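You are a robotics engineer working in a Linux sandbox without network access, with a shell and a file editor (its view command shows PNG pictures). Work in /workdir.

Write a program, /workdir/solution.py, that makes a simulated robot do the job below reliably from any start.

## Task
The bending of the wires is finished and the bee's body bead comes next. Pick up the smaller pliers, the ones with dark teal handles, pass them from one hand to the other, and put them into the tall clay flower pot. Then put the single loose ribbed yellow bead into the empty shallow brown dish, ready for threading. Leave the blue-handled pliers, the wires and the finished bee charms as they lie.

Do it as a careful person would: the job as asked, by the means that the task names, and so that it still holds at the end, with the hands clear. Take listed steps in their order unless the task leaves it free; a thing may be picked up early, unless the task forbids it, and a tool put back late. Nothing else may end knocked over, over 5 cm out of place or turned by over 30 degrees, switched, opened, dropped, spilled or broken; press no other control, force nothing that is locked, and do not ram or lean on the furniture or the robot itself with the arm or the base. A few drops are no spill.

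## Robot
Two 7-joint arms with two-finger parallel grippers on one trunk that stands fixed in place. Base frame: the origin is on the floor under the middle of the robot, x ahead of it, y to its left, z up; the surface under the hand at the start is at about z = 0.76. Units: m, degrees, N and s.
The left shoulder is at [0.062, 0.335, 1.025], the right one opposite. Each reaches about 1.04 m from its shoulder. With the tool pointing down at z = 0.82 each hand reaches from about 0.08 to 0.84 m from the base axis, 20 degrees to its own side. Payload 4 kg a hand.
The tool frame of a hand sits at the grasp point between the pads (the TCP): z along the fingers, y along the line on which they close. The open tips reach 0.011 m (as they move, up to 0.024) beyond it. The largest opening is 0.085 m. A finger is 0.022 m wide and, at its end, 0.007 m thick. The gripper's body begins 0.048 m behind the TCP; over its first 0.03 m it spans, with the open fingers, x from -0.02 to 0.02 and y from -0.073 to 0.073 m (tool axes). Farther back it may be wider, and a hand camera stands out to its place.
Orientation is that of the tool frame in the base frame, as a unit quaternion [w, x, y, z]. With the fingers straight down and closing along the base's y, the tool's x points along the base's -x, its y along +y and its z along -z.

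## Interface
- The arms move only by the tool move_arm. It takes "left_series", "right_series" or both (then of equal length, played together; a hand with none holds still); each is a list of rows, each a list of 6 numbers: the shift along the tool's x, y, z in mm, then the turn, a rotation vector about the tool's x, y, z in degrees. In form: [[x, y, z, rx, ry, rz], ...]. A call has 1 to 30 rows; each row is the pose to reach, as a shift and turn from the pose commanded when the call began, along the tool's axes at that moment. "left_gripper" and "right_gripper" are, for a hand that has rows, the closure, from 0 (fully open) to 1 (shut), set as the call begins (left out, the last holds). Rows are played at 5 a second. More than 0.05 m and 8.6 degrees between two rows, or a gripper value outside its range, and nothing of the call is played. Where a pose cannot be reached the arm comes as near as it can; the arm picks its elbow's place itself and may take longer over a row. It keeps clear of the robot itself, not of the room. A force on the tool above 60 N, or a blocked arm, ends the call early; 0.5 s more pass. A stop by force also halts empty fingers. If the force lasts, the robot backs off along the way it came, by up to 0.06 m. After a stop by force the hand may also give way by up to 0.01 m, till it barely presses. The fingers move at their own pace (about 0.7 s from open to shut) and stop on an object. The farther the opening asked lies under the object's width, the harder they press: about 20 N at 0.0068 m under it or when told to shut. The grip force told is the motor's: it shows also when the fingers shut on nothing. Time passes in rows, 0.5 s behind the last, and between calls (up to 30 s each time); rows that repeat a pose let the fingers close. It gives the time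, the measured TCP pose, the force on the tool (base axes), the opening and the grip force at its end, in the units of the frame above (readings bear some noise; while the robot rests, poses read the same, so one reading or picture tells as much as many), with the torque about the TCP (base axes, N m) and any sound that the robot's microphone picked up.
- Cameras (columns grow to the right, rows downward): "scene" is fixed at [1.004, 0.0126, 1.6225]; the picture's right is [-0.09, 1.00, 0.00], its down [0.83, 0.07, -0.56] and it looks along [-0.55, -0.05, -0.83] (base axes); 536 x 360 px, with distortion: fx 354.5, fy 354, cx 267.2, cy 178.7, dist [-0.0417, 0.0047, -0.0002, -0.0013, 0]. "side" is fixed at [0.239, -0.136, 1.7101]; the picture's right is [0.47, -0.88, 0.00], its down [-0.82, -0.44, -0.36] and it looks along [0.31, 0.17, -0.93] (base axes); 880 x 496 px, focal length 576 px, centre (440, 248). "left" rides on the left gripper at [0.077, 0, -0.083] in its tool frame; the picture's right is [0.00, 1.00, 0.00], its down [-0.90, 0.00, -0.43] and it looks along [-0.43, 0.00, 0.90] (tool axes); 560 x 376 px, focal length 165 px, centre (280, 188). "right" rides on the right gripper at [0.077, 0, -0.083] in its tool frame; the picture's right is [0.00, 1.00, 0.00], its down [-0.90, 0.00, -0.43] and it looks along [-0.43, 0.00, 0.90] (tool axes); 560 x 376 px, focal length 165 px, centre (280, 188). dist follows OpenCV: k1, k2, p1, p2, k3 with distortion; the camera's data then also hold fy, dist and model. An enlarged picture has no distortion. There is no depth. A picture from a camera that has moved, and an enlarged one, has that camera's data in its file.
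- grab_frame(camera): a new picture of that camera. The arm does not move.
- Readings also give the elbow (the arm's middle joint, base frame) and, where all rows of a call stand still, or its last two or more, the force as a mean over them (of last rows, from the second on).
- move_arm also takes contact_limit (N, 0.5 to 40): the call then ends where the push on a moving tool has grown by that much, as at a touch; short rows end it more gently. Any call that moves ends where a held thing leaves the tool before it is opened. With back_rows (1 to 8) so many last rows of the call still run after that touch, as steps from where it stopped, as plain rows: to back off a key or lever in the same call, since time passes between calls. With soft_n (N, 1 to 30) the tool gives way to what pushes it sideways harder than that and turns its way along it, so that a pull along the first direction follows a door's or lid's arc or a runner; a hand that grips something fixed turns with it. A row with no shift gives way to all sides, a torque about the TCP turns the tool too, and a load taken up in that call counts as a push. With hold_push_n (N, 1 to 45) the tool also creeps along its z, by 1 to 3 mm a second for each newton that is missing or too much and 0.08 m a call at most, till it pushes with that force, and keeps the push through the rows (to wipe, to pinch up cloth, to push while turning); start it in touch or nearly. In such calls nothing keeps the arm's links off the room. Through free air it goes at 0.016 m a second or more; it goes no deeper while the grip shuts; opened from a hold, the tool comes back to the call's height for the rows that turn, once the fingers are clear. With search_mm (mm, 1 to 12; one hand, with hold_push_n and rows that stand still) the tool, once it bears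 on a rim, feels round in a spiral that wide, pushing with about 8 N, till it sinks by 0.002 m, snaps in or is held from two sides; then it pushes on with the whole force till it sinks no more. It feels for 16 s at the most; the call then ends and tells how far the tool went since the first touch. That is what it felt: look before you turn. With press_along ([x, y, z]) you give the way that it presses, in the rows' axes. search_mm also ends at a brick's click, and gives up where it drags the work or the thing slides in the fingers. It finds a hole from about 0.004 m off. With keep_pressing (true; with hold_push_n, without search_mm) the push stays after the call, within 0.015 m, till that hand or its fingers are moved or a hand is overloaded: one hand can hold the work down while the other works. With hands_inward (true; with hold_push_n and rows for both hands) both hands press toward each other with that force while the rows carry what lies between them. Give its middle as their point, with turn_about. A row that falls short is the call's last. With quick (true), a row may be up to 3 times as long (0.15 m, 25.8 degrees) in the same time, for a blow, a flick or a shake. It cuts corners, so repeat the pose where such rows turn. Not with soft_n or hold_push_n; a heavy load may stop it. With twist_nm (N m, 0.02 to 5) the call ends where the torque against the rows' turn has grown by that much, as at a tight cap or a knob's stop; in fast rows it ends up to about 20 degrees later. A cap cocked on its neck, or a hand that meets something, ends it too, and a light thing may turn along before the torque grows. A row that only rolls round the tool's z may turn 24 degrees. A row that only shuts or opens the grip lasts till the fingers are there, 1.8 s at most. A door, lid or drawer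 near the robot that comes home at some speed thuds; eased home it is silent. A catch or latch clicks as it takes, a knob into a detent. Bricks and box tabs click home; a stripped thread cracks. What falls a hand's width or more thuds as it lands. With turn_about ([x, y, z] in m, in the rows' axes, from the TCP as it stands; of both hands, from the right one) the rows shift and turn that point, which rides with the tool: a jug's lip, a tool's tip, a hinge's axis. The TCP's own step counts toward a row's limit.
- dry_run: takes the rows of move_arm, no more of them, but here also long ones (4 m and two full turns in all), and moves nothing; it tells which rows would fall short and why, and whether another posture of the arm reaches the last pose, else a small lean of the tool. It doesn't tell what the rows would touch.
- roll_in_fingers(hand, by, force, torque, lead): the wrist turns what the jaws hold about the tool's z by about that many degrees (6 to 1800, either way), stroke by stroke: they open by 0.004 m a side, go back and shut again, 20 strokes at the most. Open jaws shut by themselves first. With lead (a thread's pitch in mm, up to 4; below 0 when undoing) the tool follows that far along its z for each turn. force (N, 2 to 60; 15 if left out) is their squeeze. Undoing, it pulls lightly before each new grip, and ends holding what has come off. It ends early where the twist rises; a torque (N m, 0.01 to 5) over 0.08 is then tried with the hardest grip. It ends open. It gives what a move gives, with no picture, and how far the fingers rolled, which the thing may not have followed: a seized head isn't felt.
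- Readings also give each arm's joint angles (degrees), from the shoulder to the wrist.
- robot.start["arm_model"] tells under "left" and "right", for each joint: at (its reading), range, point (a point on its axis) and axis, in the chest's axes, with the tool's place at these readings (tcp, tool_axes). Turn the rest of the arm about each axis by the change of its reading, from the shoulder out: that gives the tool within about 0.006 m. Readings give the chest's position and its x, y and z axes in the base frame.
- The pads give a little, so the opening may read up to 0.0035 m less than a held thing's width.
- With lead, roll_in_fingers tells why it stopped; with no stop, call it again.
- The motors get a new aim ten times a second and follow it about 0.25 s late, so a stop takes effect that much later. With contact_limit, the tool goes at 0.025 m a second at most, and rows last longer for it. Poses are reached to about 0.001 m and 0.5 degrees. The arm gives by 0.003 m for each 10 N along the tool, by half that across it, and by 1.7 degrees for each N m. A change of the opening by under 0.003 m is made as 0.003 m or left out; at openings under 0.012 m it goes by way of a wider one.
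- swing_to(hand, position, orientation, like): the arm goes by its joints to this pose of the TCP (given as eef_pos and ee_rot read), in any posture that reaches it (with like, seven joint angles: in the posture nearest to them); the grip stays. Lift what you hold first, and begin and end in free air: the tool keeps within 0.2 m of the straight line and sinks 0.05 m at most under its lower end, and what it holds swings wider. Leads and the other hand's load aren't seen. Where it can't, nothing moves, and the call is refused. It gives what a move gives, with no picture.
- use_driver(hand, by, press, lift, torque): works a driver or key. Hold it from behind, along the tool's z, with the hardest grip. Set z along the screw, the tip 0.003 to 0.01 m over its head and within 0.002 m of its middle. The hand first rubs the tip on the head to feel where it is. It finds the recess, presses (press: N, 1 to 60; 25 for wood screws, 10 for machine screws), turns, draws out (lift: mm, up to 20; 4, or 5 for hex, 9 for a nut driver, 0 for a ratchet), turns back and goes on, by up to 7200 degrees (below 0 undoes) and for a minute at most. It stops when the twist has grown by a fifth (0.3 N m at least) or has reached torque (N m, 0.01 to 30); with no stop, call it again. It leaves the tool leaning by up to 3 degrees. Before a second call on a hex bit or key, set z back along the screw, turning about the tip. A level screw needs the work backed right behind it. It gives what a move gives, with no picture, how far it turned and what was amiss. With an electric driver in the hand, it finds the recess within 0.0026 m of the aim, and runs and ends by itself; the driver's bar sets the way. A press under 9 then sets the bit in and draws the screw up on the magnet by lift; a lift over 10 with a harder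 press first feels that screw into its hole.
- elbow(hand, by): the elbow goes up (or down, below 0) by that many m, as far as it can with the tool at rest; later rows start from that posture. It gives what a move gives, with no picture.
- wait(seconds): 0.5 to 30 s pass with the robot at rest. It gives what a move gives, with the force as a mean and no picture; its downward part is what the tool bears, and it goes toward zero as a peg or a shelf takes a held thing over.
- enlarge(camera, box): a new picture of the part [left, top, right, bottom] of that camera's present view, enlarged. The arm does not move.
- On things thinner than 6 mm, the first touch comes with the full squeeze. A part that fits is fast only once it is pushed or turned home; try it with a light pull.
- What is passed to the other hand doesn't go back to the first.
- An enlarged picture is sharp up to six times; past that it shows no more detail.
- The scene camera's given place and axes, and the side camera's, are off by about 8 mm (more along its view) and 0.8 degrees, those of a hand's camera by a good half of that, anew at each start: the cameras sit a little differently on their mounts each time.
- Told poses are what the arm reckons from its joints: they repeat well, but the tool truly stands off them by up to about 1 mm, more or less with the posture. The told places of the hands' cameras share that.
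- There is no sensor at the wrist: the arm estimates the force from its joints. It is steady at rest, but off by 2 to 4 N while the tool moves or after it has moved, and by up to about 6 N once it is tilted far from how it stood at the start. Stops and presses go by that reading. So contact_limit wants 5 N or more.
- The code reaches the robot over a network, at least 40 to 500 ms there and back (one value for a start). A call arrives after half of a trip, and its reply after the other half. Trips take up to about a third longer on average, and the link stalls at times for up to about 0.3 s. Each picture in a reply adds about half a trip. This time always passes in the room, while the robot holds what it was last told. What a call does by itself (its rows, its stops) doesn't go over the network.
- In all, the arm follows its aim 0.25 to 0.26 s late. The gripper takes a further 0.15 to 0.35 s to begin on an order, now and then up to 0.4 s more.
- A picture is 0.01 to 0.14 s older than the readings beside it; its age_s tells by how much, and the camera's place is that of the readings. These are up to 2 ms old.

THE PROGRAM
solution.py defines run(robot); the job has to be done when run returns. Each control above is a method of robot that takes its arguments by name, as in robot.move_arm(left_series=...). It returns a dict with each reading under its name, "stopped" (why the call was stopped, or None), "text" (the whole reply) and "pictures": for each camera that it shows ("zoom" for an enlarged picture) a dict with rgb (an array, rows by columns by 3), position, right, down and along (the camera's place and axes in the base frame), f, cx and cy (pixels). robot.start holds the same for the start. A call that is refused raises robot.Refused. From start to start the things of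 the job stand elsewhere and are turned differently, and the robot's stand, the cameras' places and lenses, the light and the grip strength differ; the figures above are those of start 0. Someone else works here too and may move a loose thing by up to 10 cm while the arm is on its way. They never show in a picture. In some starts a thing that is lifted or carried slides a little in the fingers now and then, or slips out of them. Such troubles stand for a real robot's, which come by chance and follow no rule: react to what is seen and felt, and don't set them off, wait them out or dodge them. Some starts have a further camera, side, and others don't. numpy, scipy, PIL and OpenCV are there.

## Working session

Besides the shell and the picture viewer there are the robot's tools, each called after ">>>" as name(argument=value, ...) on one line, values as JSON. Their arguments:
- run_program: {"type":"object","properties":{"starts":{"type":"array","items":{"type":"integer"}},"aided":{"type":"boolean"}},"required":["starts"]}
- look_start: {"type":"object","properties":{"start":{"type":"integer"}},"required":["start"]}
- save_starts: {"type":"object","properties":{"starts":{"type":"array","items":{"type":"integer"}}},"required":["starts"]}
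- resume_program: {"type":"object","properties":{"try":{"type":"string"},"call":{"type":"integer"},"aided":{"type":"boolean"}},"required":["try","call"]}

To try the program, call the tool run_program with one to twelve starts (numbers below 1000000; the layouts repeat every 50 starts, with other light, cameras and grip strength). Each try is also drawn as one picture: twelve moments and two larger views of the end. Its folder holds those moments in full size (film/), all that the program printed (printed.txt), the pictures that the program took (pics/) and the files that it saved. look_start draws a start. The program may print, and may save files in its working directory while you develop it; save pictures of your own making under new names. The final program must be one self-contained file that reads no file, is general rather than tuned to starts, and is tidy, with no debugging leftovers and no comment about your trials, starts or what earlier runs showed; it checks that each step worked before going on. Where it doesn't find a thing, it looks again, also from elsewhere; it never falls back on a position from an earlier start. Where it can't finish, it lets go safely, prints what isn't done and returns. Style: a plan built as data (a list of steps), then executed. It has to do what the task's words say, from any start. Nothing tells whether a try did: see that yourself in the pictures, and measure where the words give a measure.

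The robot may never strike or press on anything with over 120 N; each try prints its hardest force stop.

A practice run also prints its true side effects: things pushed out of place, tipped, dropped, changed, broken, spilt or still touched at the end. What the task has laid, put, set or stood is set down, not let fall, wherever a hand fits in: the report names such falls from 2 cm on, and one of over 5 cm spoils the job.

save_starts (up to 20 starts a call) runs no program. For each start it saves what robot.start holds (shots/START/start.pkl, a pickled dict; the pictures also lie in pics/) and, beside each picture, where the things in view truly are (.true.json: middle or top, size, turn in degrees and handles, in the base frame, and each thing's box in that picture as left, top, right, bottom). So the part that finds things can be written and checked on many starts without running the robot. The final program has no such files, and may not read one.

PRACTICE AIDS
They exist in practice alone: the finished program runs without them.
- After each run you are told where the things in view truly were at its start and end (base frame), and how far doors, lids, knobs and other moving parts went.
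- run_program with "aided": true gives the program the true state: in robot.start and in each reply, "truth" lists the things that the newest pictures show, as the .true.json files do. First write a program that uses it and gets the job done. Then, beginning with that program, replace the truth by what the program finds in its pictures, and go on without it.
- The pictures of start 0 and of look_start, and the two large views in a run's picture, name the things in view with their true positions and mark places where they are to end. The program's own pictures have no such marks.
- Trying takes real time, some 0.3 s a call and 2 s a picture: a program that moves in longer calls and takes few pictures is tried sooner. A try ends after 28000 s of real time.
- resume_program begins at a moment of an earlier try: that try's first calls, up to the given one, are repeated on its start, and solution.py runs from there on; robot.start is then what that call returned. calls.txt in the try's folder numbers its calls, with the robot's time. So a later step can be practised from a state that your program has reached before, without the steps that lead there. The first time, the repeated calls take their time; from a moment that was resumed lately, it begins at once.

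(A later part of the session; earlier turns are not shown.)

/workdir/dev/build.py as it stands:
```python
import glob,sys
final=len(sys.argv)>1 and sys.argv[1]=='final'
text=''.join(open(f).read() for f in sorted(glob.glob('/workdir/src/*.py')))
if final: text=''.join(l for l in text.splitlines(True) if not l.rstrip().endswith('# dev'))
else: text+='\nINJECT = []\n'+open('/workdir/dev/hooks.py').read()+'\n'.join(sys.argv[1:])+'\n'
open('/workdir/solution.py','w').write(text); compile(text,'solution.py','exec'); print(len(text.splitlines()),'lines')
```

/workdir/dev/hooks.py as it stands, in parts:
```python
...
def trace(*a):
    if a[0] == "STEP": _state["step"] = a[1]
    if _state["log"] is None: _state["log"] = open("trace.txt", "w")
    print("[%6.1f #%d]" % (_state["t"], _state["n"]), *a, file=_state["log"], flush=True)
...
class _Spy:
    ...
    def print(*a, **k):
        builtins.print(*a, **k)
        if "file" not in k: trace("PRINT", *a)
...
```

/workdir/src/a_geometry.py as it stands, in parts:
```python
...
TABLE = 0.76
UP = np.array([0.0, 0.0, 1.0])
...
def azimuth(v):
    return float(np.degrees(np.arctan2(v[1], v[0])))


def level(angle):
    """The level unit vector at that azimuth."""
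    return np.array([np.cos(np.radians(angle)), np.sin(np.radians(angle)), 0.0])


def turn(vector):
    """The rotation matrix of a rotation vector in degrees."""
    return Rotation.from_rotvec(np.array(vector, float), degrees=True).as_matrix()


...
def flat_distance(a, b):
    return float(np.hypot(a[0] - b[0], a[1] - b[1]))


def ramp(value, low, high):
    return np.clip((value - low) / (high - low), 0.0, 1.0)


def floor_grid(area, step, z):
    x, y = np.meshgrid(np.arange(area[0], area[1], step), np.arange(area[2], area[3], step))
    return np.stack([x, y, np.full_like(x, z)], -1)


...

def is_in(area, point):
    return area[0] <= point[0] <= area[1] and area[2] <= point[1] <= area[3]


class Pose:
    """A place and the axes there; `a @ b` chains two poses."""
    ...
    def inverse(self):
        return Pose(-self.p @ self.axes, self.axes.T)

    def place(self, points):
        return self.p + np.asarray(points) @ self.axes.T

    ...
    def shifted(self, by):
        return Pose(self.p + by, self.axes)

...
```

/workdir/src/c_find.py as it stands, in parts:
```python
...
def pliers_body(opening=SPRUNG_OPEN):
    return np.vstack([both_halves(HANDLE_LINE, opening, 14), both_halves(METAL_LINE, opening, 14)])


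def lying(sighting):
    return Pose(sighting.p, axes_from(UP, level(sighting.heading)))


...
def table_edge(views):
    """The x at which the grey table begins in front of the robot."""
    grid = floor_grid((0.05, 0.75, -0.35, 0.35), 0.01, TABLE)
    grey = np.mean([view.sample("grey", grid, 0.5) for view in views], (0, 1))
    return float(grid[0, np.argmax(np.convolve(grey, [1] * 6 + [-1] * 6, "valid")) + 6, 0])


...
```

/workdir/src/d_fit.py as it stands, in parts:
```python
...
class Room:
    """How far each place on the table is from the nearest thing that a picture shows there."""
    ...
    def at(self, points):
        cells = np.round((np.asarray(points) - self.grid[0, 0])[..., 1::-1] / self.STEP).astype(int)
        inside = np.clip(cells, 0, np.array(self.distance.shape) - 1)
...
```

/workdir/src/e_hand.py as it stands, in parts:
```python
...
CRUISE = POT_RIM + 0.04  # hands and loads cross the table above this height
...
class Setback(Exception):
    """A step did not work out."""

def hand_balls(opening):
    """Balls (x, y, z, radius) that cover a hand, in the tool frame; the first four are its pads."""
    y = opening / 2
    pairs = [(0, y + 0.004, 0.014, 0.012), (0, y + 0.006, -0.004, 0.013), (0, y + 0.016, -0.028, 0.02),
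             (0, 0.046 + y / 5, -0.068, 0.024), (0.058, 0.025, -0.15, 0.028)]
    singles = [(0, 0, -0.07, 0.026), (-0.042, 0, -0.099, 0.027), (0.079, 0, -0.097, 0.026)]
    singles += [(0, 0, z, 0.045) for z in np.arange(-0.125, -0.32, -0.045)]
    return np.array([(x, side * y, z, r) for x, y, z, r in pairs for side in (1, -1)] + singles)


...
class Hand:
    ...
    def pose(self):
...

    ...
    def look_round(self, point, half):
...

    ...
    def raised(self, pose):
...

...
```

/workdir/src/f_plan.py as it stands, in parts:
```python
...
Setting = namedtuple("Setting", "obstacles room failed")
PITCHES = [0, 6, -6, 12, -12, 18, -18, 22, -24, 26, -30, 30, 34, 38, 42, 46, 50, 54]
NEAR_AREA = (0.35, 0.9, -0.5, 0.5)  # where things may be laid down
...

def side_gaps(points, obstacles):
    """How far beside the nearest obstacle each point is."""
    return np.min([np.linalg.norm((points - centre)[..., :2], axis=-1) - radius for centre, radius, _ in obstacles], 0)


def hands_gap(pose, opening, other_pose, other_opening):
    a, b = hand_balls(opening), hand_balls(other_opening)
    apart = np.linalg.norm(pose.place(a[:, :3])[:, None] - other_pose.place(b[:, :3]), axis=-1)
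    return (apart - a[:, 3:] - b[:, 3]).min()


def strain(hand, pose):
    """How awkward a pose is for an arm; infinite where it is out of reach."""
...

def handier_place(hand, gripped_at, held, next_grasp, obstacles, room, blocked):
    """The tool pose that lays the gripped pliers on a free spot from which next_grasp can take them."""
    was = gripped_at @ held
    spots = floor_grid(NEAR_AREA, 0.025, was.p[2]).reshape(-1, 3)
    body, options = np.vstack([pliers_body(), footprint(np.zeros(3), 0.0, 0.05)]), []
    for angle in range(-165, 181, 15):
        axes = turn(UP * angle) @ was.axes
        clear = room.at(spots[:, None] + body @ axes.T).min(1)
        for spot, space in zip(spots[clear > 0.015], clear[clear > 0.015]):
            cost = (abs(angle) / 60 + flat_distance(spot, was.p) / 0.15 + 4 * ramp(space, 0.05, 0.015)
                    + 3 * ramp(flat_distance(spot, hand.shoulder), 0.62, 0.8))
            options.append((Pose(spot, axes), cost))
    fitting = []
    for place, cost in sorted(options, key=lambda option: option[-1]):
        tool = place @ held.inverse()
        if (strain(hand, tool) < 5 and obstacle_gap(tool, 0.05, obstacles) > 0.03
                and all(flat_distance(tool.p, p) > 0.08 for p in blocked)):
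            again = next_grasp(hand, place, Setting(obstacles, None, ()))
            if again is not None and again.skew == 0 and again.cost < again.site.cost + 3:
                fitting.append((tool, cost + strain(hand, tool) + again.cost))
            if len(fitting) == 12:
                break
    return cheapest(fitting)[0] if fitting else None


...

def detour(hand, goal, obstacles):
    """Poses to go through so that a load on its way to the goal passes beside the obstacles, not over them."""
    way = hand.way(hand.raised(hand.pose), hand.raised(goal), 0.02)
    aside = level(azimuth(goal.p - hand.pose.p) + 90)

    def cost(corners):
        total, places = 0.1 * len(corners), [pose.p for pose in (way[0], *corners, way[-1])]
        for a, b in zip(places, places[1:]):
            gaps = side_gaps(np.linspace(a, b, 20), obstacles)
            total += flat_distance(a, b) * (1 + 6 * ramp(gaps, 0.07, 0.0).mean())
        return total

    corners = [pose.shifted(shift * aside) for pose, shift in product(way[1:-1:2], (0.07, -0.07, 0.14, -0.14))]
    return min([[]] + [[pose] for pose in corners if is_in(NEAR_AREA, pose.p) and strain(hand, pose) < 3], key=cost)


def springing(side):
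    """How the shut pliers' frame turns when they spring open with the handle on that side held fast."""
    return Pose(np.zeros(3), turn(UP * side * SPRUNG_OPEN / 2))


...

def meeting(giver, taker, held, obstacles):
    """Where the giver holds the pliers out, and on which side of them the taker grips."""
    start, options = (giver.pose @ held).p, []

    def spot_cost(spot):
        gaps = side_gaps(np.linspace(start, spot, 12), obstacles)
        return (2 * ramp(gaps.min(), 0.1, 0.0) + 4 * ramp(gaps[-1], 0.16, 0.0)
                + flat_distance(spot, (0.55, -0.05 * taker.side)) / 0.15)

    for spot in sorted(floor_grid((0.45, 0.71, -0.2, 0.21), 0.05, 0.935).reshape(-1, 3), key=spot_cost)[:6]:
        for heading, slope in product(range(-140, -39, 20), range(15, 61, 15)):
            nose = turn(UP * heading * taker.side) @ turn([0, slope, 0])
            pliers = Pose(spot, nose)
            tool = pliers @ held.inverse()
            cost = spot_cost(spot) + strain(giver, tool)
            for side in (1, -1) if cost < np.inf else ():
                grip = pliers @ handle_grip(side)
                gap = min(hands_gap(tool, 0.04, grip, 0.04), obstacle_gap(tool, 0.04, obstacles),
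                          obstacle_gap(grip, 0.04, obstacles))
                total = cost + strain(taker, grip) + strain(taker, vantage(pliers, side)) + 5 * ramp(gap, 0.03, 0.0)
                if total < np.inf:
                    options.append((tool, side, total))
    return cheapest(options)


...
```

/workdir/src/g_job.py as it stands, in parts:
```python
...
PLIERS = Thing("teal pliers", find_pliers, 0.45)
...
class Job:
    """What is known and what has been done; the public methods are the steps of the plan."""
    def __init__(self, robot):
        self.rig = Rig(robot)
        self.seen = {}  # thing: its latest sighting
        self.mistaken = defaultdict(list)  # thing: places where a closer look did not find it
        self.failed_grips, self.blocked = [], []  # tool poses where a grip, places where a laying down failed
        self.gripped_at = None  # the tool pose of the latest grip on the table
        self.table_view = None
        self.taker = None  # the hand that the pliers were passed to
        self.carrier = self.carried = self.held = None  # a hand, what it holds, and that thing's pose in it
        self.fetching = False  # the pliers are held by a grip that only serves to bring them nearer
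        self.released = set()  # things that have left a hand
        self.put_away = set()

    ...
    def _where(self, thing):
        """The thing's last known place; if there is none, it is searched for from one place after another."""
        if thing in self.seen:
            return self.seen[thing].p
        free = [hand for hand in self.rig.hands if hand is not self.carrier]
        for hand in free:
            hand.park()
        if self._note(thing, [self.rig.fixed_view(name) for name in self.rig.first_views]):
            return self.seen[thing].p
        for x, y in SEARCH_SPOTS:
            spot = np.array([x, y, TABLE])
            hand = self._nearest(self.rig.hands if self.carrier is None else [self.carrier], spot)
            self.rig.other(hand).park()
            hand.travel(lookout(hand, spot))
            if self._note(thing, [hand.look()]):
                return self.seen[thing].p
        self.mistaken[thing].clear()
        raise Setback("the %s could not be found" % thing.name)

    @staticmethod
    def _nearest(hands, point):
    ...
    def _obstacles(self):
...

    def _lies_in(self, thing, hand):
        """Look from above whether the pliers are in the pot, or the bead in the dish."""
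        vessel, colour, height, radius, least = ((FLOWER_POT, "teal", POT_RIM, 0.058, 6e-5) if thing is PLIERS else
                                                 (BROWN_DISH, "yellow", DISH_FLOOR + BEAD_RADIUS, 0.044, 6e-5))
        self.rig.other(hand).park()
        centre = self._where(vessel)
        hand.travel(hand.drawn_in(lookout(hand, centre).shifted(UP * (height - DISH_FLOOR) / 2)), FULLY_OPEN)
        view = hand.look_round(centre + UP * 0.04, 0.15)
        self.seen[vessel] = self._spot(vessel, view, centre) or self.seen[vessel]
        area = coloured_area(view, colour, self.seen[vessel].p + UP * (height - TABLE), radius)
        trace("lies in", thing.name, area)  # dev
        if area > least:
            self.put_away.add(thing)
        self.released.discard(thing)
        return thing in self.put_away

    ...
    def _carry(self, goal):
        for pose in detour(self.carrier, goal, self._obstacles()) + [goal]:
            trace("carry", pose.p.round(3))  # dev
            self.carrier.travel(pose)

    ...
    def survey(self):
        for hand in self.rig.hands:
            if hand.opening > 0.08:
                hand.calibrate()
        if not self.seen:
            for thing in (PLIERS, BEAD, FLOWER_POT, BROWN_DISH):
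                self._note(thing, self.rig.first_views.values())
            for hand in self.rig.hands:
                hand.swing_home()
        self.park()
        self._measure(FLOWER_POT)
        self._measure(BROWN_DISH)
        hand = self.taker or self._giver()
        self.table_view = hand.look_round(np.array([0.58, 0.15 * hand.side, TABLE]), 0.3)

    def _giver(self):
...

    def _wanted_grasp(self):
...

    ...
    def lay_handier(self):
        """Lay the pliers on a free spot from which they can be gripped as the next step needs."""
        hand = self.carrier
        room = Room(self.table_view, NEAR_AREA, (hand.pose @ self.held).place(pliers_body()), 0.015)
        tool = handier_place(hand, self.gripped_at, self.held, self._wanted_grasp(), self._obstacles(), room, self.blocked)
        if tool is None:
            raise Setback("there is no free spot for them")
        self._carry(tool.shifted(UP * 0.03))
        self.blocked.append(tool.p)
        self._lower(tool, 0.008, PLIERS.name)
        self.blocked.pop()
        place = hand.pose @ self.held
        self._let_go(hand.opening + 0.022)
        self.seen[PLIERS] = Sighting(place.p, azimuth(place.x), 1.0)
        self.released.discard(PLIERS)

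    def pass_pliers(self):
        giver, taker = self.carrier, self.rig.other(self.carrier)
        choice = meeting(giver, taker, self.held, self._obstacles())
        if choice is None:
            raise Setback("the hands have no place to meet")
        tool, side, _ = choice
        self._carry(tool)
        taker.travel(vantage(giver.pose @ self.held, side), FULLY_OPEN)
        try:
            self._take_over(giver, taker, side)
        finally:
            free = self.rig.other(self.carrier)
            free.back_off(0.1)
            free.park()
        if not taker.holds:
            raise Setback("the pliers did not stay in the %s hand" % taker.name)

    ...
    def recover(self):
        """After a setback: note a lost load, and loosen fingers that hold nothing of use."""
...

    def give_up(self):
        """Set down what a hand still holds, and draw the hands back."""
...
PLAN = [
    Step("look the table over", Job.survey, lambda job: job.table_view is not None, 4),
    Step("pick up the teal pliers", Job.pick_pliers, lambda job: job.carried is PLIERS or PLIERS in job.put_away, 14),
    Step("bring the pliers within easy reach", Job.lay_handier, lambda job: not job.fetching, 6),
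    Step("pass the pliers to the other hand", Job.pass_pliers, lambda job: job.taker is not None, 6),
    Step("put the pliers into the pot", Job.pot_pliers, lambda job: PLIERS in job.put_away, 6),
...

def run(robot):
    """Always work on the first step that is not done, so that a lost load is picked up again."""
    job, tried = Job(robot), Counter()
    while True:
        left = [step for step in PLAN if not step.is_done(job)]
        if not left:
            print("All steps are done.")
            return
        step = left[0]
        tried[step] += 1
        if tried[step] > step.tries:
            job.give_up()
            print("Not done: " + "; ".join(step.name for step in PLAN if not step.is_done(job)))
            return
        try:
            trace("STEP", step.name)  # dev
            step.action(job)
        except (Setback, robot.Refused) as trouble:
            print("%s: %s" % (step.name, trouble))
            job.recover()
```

```bash
cd /workdir && python3 - <<'EOF'
def sub(f,a,b):
    s=open(f).read(); assert s.count(a)==1,(f,a,s.count(a)); open(f,'w').write(s.replace(a,b))
F='src/f_plan.py'; G='src/g_job.py'
sub('src/a_geometry.py','''def is_in(area, point):
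    return area[0] <= point[0] <= area[1] and area[2] <= point[1] <= area[3]


''','')
sub(F,'''PITCHES = [''','''# What a load is carried over: the x of the table's near edge, the obstacles, and the room on the table.
Ground = namedtuple("Ground", "edge obstacles room")
PITCHES = [''')
s=open(F).read()
a=s.index('def side_gaps('); b=s.index('def hands_gap(')
s=s[:a]+'''def drop_risk(points, ground):
    """How bad a fall of the load would be at each point: off the table, into a vessel, or onto another thing."""
    gaps = [np.linalg.norm((points - centre)[..., :2], axis=-1) - radius for centre, radius, _ in ground.obstacles]
    return (8 * ramp(points[..., 0] - ground.edge, 0.2, 0.0) + 5 * ramp(np.min(gaps, 0), 0.12, 0.0)
            + 2 * ramp(ground.room.at(points), 0.08, 0.0))


def way_cost(places, ground):
    """The length of a way through the places, weighted by the risk along it."""
    return sum(flat_distance(a, b) * (1 + drop_risk(np.linspace(a, b, 20), ground).mean())
               for a, b in zip(places, places[1:]))


'''+s[b:]
a=s.index('def detour('); b=s.index('def springing(')
s=s[:a]+'''def detour(hand, goal, ground):
    """Poses to go through so that a load on its way to the goal stays over free table."""
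    way = hand.way(hand.raised(hand.pose), hand.raised(goal), 0.02)
    aside = level(azimuth(goal.p - hand.pose.p) + 90)
    corners = [pose.shifted(shift * aside) for pose, shift in product(way[1:-1:2], (0.07, -0.07, 0.14, -0.14))]
    return min([[]] + [[pose] for pose in corners if strain(hand, pose) < 3],
               key=lambda via: 0.12 * len(via) + way_cost([pose.p for pose in (way[0], *via, way[-1])], ground))


'''+s[b:]
open(F,'w').write(s)
sub(F,'''def meeting(giver, taker, held, obstacles):''','''def meeting(giver, taker, held, ground):''')
sub(F,'''    start, options = (giver.pose @ held).p, []

    def spot_cost(spot):
        gaps = side_gaps(np.linspace(start, spot, 12), obstacles)
        return (2 * ramp(gaps.min(), 0.1, 0.0) + 4 * ramp(gaps[-1], 0.16, 0.0)
                + flat_distance(spot, (0.55, -0.05 * taker.side)) / 0.15)

    for spot in sorted(floor_grid((0.45, 0.71, -0.2, 0.21), 0.05, 0.935).reshape(-1, 3), key=spot_cost)[:6]:
        for heading, slope in product(range(-140, -39, 20), range(15, 61, 15)):
            nose = turn(UP * heading * taker.side) @ turn([0, slope, 0])
            pliers = Pose(spot, nose)
            tool = pliers @ held.inverse()
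            cost = spot_cost(spot) + strain(giver, tool)
''','''    start, obstacles, options = (giver.pose @ held).p, ground.obstacles, []
    spots = [(spot, drop_risk(spot, ground) + way_cost([start, spot, obstacles[0].centre], ground)
              + flat_distance(spot, (0.55, 0.0)) / 0.2)
             for spot in floor_grid((0.45, 0.81, -0.25, 0.26), 0.05, CRUISE + 0.023).reshape(-1, 3)]
    for spot, spot_cost in sorted(spots, key=lambda option: option[-1])[:16]:
        for heading, slope in product(range(-140, -39, 20), range(15, 61, 15)):
            pliers = Pose(spot, turn(UP * heading * taker.side) @ turn([0, slope, 0]))
            tool = pliers @ held.inverse()
            cost = spot_cost + strain(giver, tool)
''')
sub(F,'''def handier_place(hand, gripped_at, held, next_grasp, obstacles, room, blocked):''','''def handier_place(hand, gripped_at, held, next_grasp, ground, blocked):''')
sub(F,'''    was = gripped_at @ held
''','''    was, obstacles = gripped_at @ held, ground.obstacles
''')
sub(F,'''        clear = room.at(spots[:, None] + body @ axes.T).min(1)
        for spot, space in zip(spots[clear > 0.015], clear[clear > 0.015]):
            cost = (abs(angle) / 60 + flat_distance(spot, was.p) / 0.15 + 4 * ramp(space, 0.05, 0.015)
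                    + 3 * ramp(flat_distance(spot, hand.shoulder), 0.62, 0.8))
            options.append((Pose(spot, axes), cost))
''','''        clear = ground.room.at(spots[:, None] + body @ axes.T).min(1)
        costs = abs(angle) / 60 + 4 * ramp(clear, 0.05, 0.015) + 0.5 * drop_risk(spots, ground)
        for spot, cost in zip(spots[clear > 0.015], costs[clear > 0.015]):
            cost += flat_distance(spot, was.p) / 0.15 + 3 * ramp(flat_distance(spot, hand.shoulder), 0.62, 0.8)
            options.append((Pose(spot, axes), cost))
''')
sub(G,'''        self.table_view = None
''','''        self.edge = table_edge(self.rig.first_views.values())
        self.table_view = self.room = None
        self.searches = Counter()  # thing: how often it was searched for in vain
''')
sub(G,'''        self.mistaken[thing].clear()
        raise Setback("the %s could not be found" % thing.name)
''','''        self.mistaken[thing].clear()
        self.searches[thing] += 1
        raise (Setback if self.searches[thing] < 3 else Impasse)("the %s could not be found" % thing.name)
''')
sub(G,'''    def _lies_in(''','''    def _ground(self):
        return Ground(self.edge, self._obstacles(), self.room)

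    def _lies_in(''')
sub(G,'detour(self.carrier, goal, self._obstacles())','detour(self.carrier, goal, self._ground())')
sub(G,'''        self.table_view = hand.look_round(np.array([0.58, 0.15 * hand.side, TABLE]), 0.3)
''','''        self.table_view = hand.look_round(np.array([0.62, 0.1 * hand.side, TABLE]), 0.33)
        self.room = Room(self.table_view, NEAR_AREA, lying(self.seen[PLIERS]).place(pliers_body()), 0.035, True)
''')
sub(G,'''        hand = self.taker or self._giver()
        self.table_view''','''        hand = self._giver()
        self.table_view''')
sub(G,'''        tool = handier_place(hand, self.gripped_at, self.held, self._wanted_grasp(), self._obstacles(), room, self.blocked)
''','''        ground = self._ground()._replace(room=room)
        tool = handier_place(hand, self.gripped_at, self.held, self._wanted_grasp(), ground, self.blocked)
''')
sub(G,'meeting(giver, taker, self.held, self._obstacles())','meeting(giver, taker, self.held, self._ground())')
sub('src/e_hand.py','''def hand_balls(''','''class Impasse(Setback):
    """A step cannot be done, however often it is tried."""


def hand_balls(''')
s=open(G).read()
a=s.index('def run(robot):')
s=s[:a]+'''def run(robot):
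    """Always work on the first step that is not done, so that a lost load is picked up again."""
    job, tried = Job(robot), Counter()

    def steps_left():
        return [step for step in PLAN if not step.is_done(job)]

    while steps_left():
        step = steps_left()[0]
        tried[step] += 1
        try:
            trace("STEP", step.name)  # dev
            step.action(job)
        except (Setback, robot.Refused) as trouble:
            print("%s: %s" % (step.name, trouble))
            job.recover()
            if isinstance(trouble, Impasse):
                break
        if tried[step] >= step.tries and not step.is_done(job):
            break
    if steps_left():
        job.give_up()
        print("Not done: " + "; ".join(step.name for step in steps_left()))
    else:
        print("All steps are done.")
'''
open(G,'w').write(s)
EOF
python3 dev/build.py; grep -n "enlarge" runs/014_start24/trace.txt | head -6; ls runs/014_start24/pics | head -30; for s in 22 27 30 41 48; do grep -E "INJECTED|    loose bead" runs/014_start$s/trace.txt | cut -c1-120; done; cat dev/t_plan.py | head -60; cat dev/mont.py
```

```text
1520 lines
2:[   0.0 #1]   . enlarge {'camera': 'left', 'box': [164, 180, 372, 320]}
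3:[   0.0 #2]   . enlarge {'camera': 'right', 'box': [183, 179, 378, 310]}
10:[  18.5 #5]   . enlarge {'camera': 'left', 'box': [207, 0, 560, 236]}
13:[  18.5 #6]   . enlarge {'camera': 'right', 'box': [0, 0, 293, 197]}
16:[  18.5 #7]   . enlarge {'camera': 'right', 'box': [0, 0, 444, 298]}
19:[  22.4 #9]   . enlarge {'camera': 'right', 'box': [129, 47, 428, 248]}
000_left.json
000_left.png
000_right.json
000_right.png
000_scene.json
000_scene.png
000_side.json
000_side.png
001_zoom.json
001_zoom.png
002_zoom.json
002_zoom.png
007_zoom.json
007_zoom.png
008_zoom.json
008_zoom.png
009_zoom.json
009_zoom.png
011_zoom.json
011_zoom.png
012_zoom.json
012_zoom.png
015_zoom.json
015_zoom.png
026_scene.json
026_scene.png
027_side.json
027_side.png
029_zoom.json
029_zoom.png
[  63.3 #29] INJECTED drop at [0.473, -0.0499, 1.0478]
[ 145.7 #62]     loose bead [ 0.8747 -0.0712  0.7655] 98 None err [-1.3 -0.2] dyaw -1
[ 150.3 #65]     loose bead [ 0.8756 -0.0705  0.7655] 97 None err [-0.4  0.5] dyaw -2
[ 156.5 #71] INJECTED drop at [0.7819, -0.0702, 0.9411]
[ 180.2 #80]     loose bead [ 0.7392 -0.009   0.7655] -145 None err [-0.8  0. ] dyaw 1
[ 183.8 #83]     loose bead [ 0.7396 -0.0089  0.7655] -145 None err [-0.4  0.1] dyaw 1
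[  55.5 #30] INJECTED drop at [0.5951, 0.1412, 1.0381]
[ 123.5 #61]     loose bead [ 0.8915 -0.0805  0.7655] -142 None err [-0.5  0.5] dyaw 3
[ 127.1 #64]     loose bead [ 0.8902 -0.0804  0.7655] -144 None err [-1.8  0.6] dyaw 1
[ 132.6 #70] INJECTED drop at [0.7479, -0.1871, 0.9414]
[ 154.0 #79]     loose bead [ 0.7346 -0.1732  0.7655] 57 None err [-1.4  0.8] dyaw 0
[ 158.7 #82]     loose bead [ 0.7347 -0.1737  0.7655] 57 None err [-1.3  0.3] dyaw 0
[  55.0 #31] INJECTED drop at [0.6148, 0.1377, 1.0398]
[ 150.1 #75]     loose bead [ 0.8495 -0.2672  0.7655] -157 None err [-1.5 -0.2] dyaw 0
[ 153.3 #78]     loose bead [ 0.8497 -0.266   0.7655] -158 None err [-1.3  1. ] dyaw -1
[ 158.7 #84] INJECTED drop at [0.8052, -0.2443, 0.94]
[ 178.8 #93]     loose bead [ 0.8063 -0.2428  0.7655] -165 None err [-1.7  0.2] dyaw 1
[ 181.7 #96]     loose bead [ 0.8061 -0.2416  0.7655] -167 None err [-1.9  1.4] dyaw -1
[  65.9 #30] INJECTED drop at [0.5634, -0.0504, 1.0388]
[ 145.1 #62]     loose bead [ 0.6933 -0.1786  0.7655] 163 None err [-1.7 -0.6] dyaw 1
[ 149.1 #65]     loose bead [ 0.6937 -0.1793  0.7655] 163 None err [-1.3 -1.3] dyaw 1
[ 155.1 #71] INJECTED drop at [0.6501, -0.1147, 0.9423]
[ 183.6 #81]     loose bead [ 0.7118 -0.0787  0.7655] -167 None err [-2.2 -0.7] dyaw 2
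[ 187.0 #84]     loose bead [ 0.7126 -0.0796  0.7655] -168 None err [-1.4 -1.6] dyaw 1
[  69.8 #30] INJECTED drop at [0.5855, 0.1945, 1.0403]
[ 151.8 #60]     loose bead [0.7734 0.104  0.7655] -142 None err [ 0.4 -2. ] dyaw 1
[ 162.4 #63]     loose bead [0.7702 0.1069 0.7655] -143 None err [-2.8  0.9] dyaw -0
[ 169.4 #69] INJECTED drop at [0.6191, 0.0556, 0.9423]
[ 197.0 #78]     loose bead [0.6688 0.0877 0.7655] 130 None err [-0.2 -1.3] dyaw -0
[ 201.1 #80]     loose bead [0.6689 0.0885 0.7655] 129 None err [-0.1 -0.5] dyaw -1
import sys,time; sys.path.insert(0,'dev')
from lib import *
from multiprocessing import Pool
class R: pass
def one(s):
    r=R(); r.start=start(s); rig=Rig(r); T=truth(s); t0=time.time()
    p,a=pliers_pose(T['round nose pliers']); pl=lying(Sighting(np.r_[p,PLIERS_HEIGHT],np.degrees(a),1))
    pot=np.r_[T['clay plant pot']['centre'][:2],TABLE]; dish=np.r_[T['bead dish']['centre'][:2],TABLE]
    obs=[Obstacle(pot,0.061,POT_RIM),Obstacle(dish,0.05,0.781)]
    out=f'{s:2d} '
    def d(g): return 'none' if g is None else f'{g.hand.name[0]} u{g.site.point[0]*1000:.0f}/{g.site.along:.0f} p{g.pitch} sk{g.skew} ln{g.lean:.0f} o{g.opening*1000:.0f} c{g.cost:.1f}'
    g=passing_grasp(rig.right,pl,obs); out+='pass['+d(g)+'] '
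    if g is None:
        g=fetching_grasp(rig.right,pl,obs); out+='fetch['+d(g)+'] '
        if g:
            v=rig.first_views['side']; room=Room(v,(0.3,0.95,-0.5,0.5),pl.place(pliers_body()),0.02)
            tool=handier_place(g,passing_grasp,obs,room)
            if tool is None: out+='NOPLACE '; g=None
            else:
                q=tool@g.held; out+=f'-> {q.p[:2].round(2)} turn {wrap(azimuth(q.x)-azimuth(pl.x)):.0f} '
                g=passing_grasp(rig.right,q,obs); out+=d(g)
    if g:
        x,y,z,w=Rotation.from_matrix(g.pose.axes).as_quat()
        rig.readings=dict(rig.readings,right_eef_pos=g.pose.p,right_ee_rot=[w,x,y,z])
        m=meeting(rig.right,rig.left,g.held,obs)
        if m:
            q=m[0]@g.held; grip=q@handle_grip(m[1])
            out+=f' meet {q.p[:2].round(2)} h{azimuth(q.x):.0f} sl{-np.degrees(np.arcsin(q.x[2])):.0f} tw{rig.right.lean_and_twist(m[0])[1]:.0f}/{rig.left.lean_and_twist(grip)[1]:.0f} gap{hands_gap(m[0],.04,grip,.04)*1000:.0f} c{m[2]:.1f}'
        else: out+=' NOMEET'
    held=handle_grip(1).inverse()@springing(1)
    st=standing(rig.left,held,pot)
    if st:
        q=st[0]@held; out+=f' | stand h{azimuth(st[0].x):.0f} tilt{np.degrees(np.arccos(-st[0].z[2])):.0f} m{(pot_room(q.place(pliers_body()),pot).min()-HANDLE_RADIUS)*1000:.0f}'
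    else: out+=' NOSTAND'
    b=T['ribbed bead']; bp=lying(Sighting(np.r_[b['centre'][:2],TABLE+BEAD_RADIUS],b['yaw'],1))
    for h in(rig.right,rig.left):
        g=bead_grasp(h,bp,obs); l=g and laying(h,g.held,dish,obs[:1]); out+=f' | {d(g)} {l and round(l[1],1)}'
    return out+f' t{time.time()-t0:.0f}'
with Pool(8) as P:
    for o in P.imap(one,[int(a) for a in sys.argv[1:]] or range(50)): print(o)
import sys,pickle,numpy as np,cv2
def mont(ims,cols,w=None):
    h=max(i.shape[0] for i in ims); W=max(i.shape[1] for i in ims)
    rows=(len(ims)+cols-1)//cols
    M=np.zeros((rows*h,cols*W,3),np.uint8)
    for k,i in enumerate(ims):
        M[(k//cols)*h:(k//cols)*h+i.shape[0],(k%cols)*W:(k%cols)*W+i.shape[1]]=i
    return M
if __name__=='__main__':
    cam=sys.argv[1]; cols=int(sys.argv[2]); out=sys.argv[3]
    ims=[]
    for s in sys.argv[4:]:
        d=pickle.load(open(f'shots/{s}/start.pkl','rb'))
        i=d['pictures'][cam]['rgb'][:,:,::-1].copy()
        cv2.putText(i,s,(5,20),0,0.7,(0,0,255),2); ims.append(i)
    cv2.imwrite(out,mont(ims,cols))
```

```bash
cd /workdir && python3 - <<'EOF'
G='src/g_job.py'
s=open(G).read()
a=s.index('def run(robot):')
s=s[:a]+'''def run(robot):
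    """Always work on the first step that is not done, so that a lost load is picked up again."""
    job, tried = Job(robot), Counter()
    while True:
        step = next((step for step in PLAN if not step.is_done(job)), None)
        if step is None:
            print("All steps are done.")
            return
        if tried[step] == step.tries:
            break
        tried[step] += 1
        try:
            trace("STEP", step.name)  # dev
            step.action(job)
        except (Setback, robot.Refused) as trouble:
            print("%s: %s" % (step.name, trouble))
            job.recover()
            if isinstance(trouble, Impasse):
                break
    job.give_up()
    print("Not done: " + "; ".join(step.name for step in PLAN if not step.is_done(job)))
'''
s=s.replace('''0.035, True)
''','''0.035, True)
        trace("edge", self.edge)  # dev
        cv2.imwrite("room.png", np.uint8(np.clip(self.room.distance * 2000, 0, 255))[::-1, ::-1].T)  # dev
''')
open(G,'w').write(s)
EOF
python3 dev/build.py
```

```text
1518 lines
```

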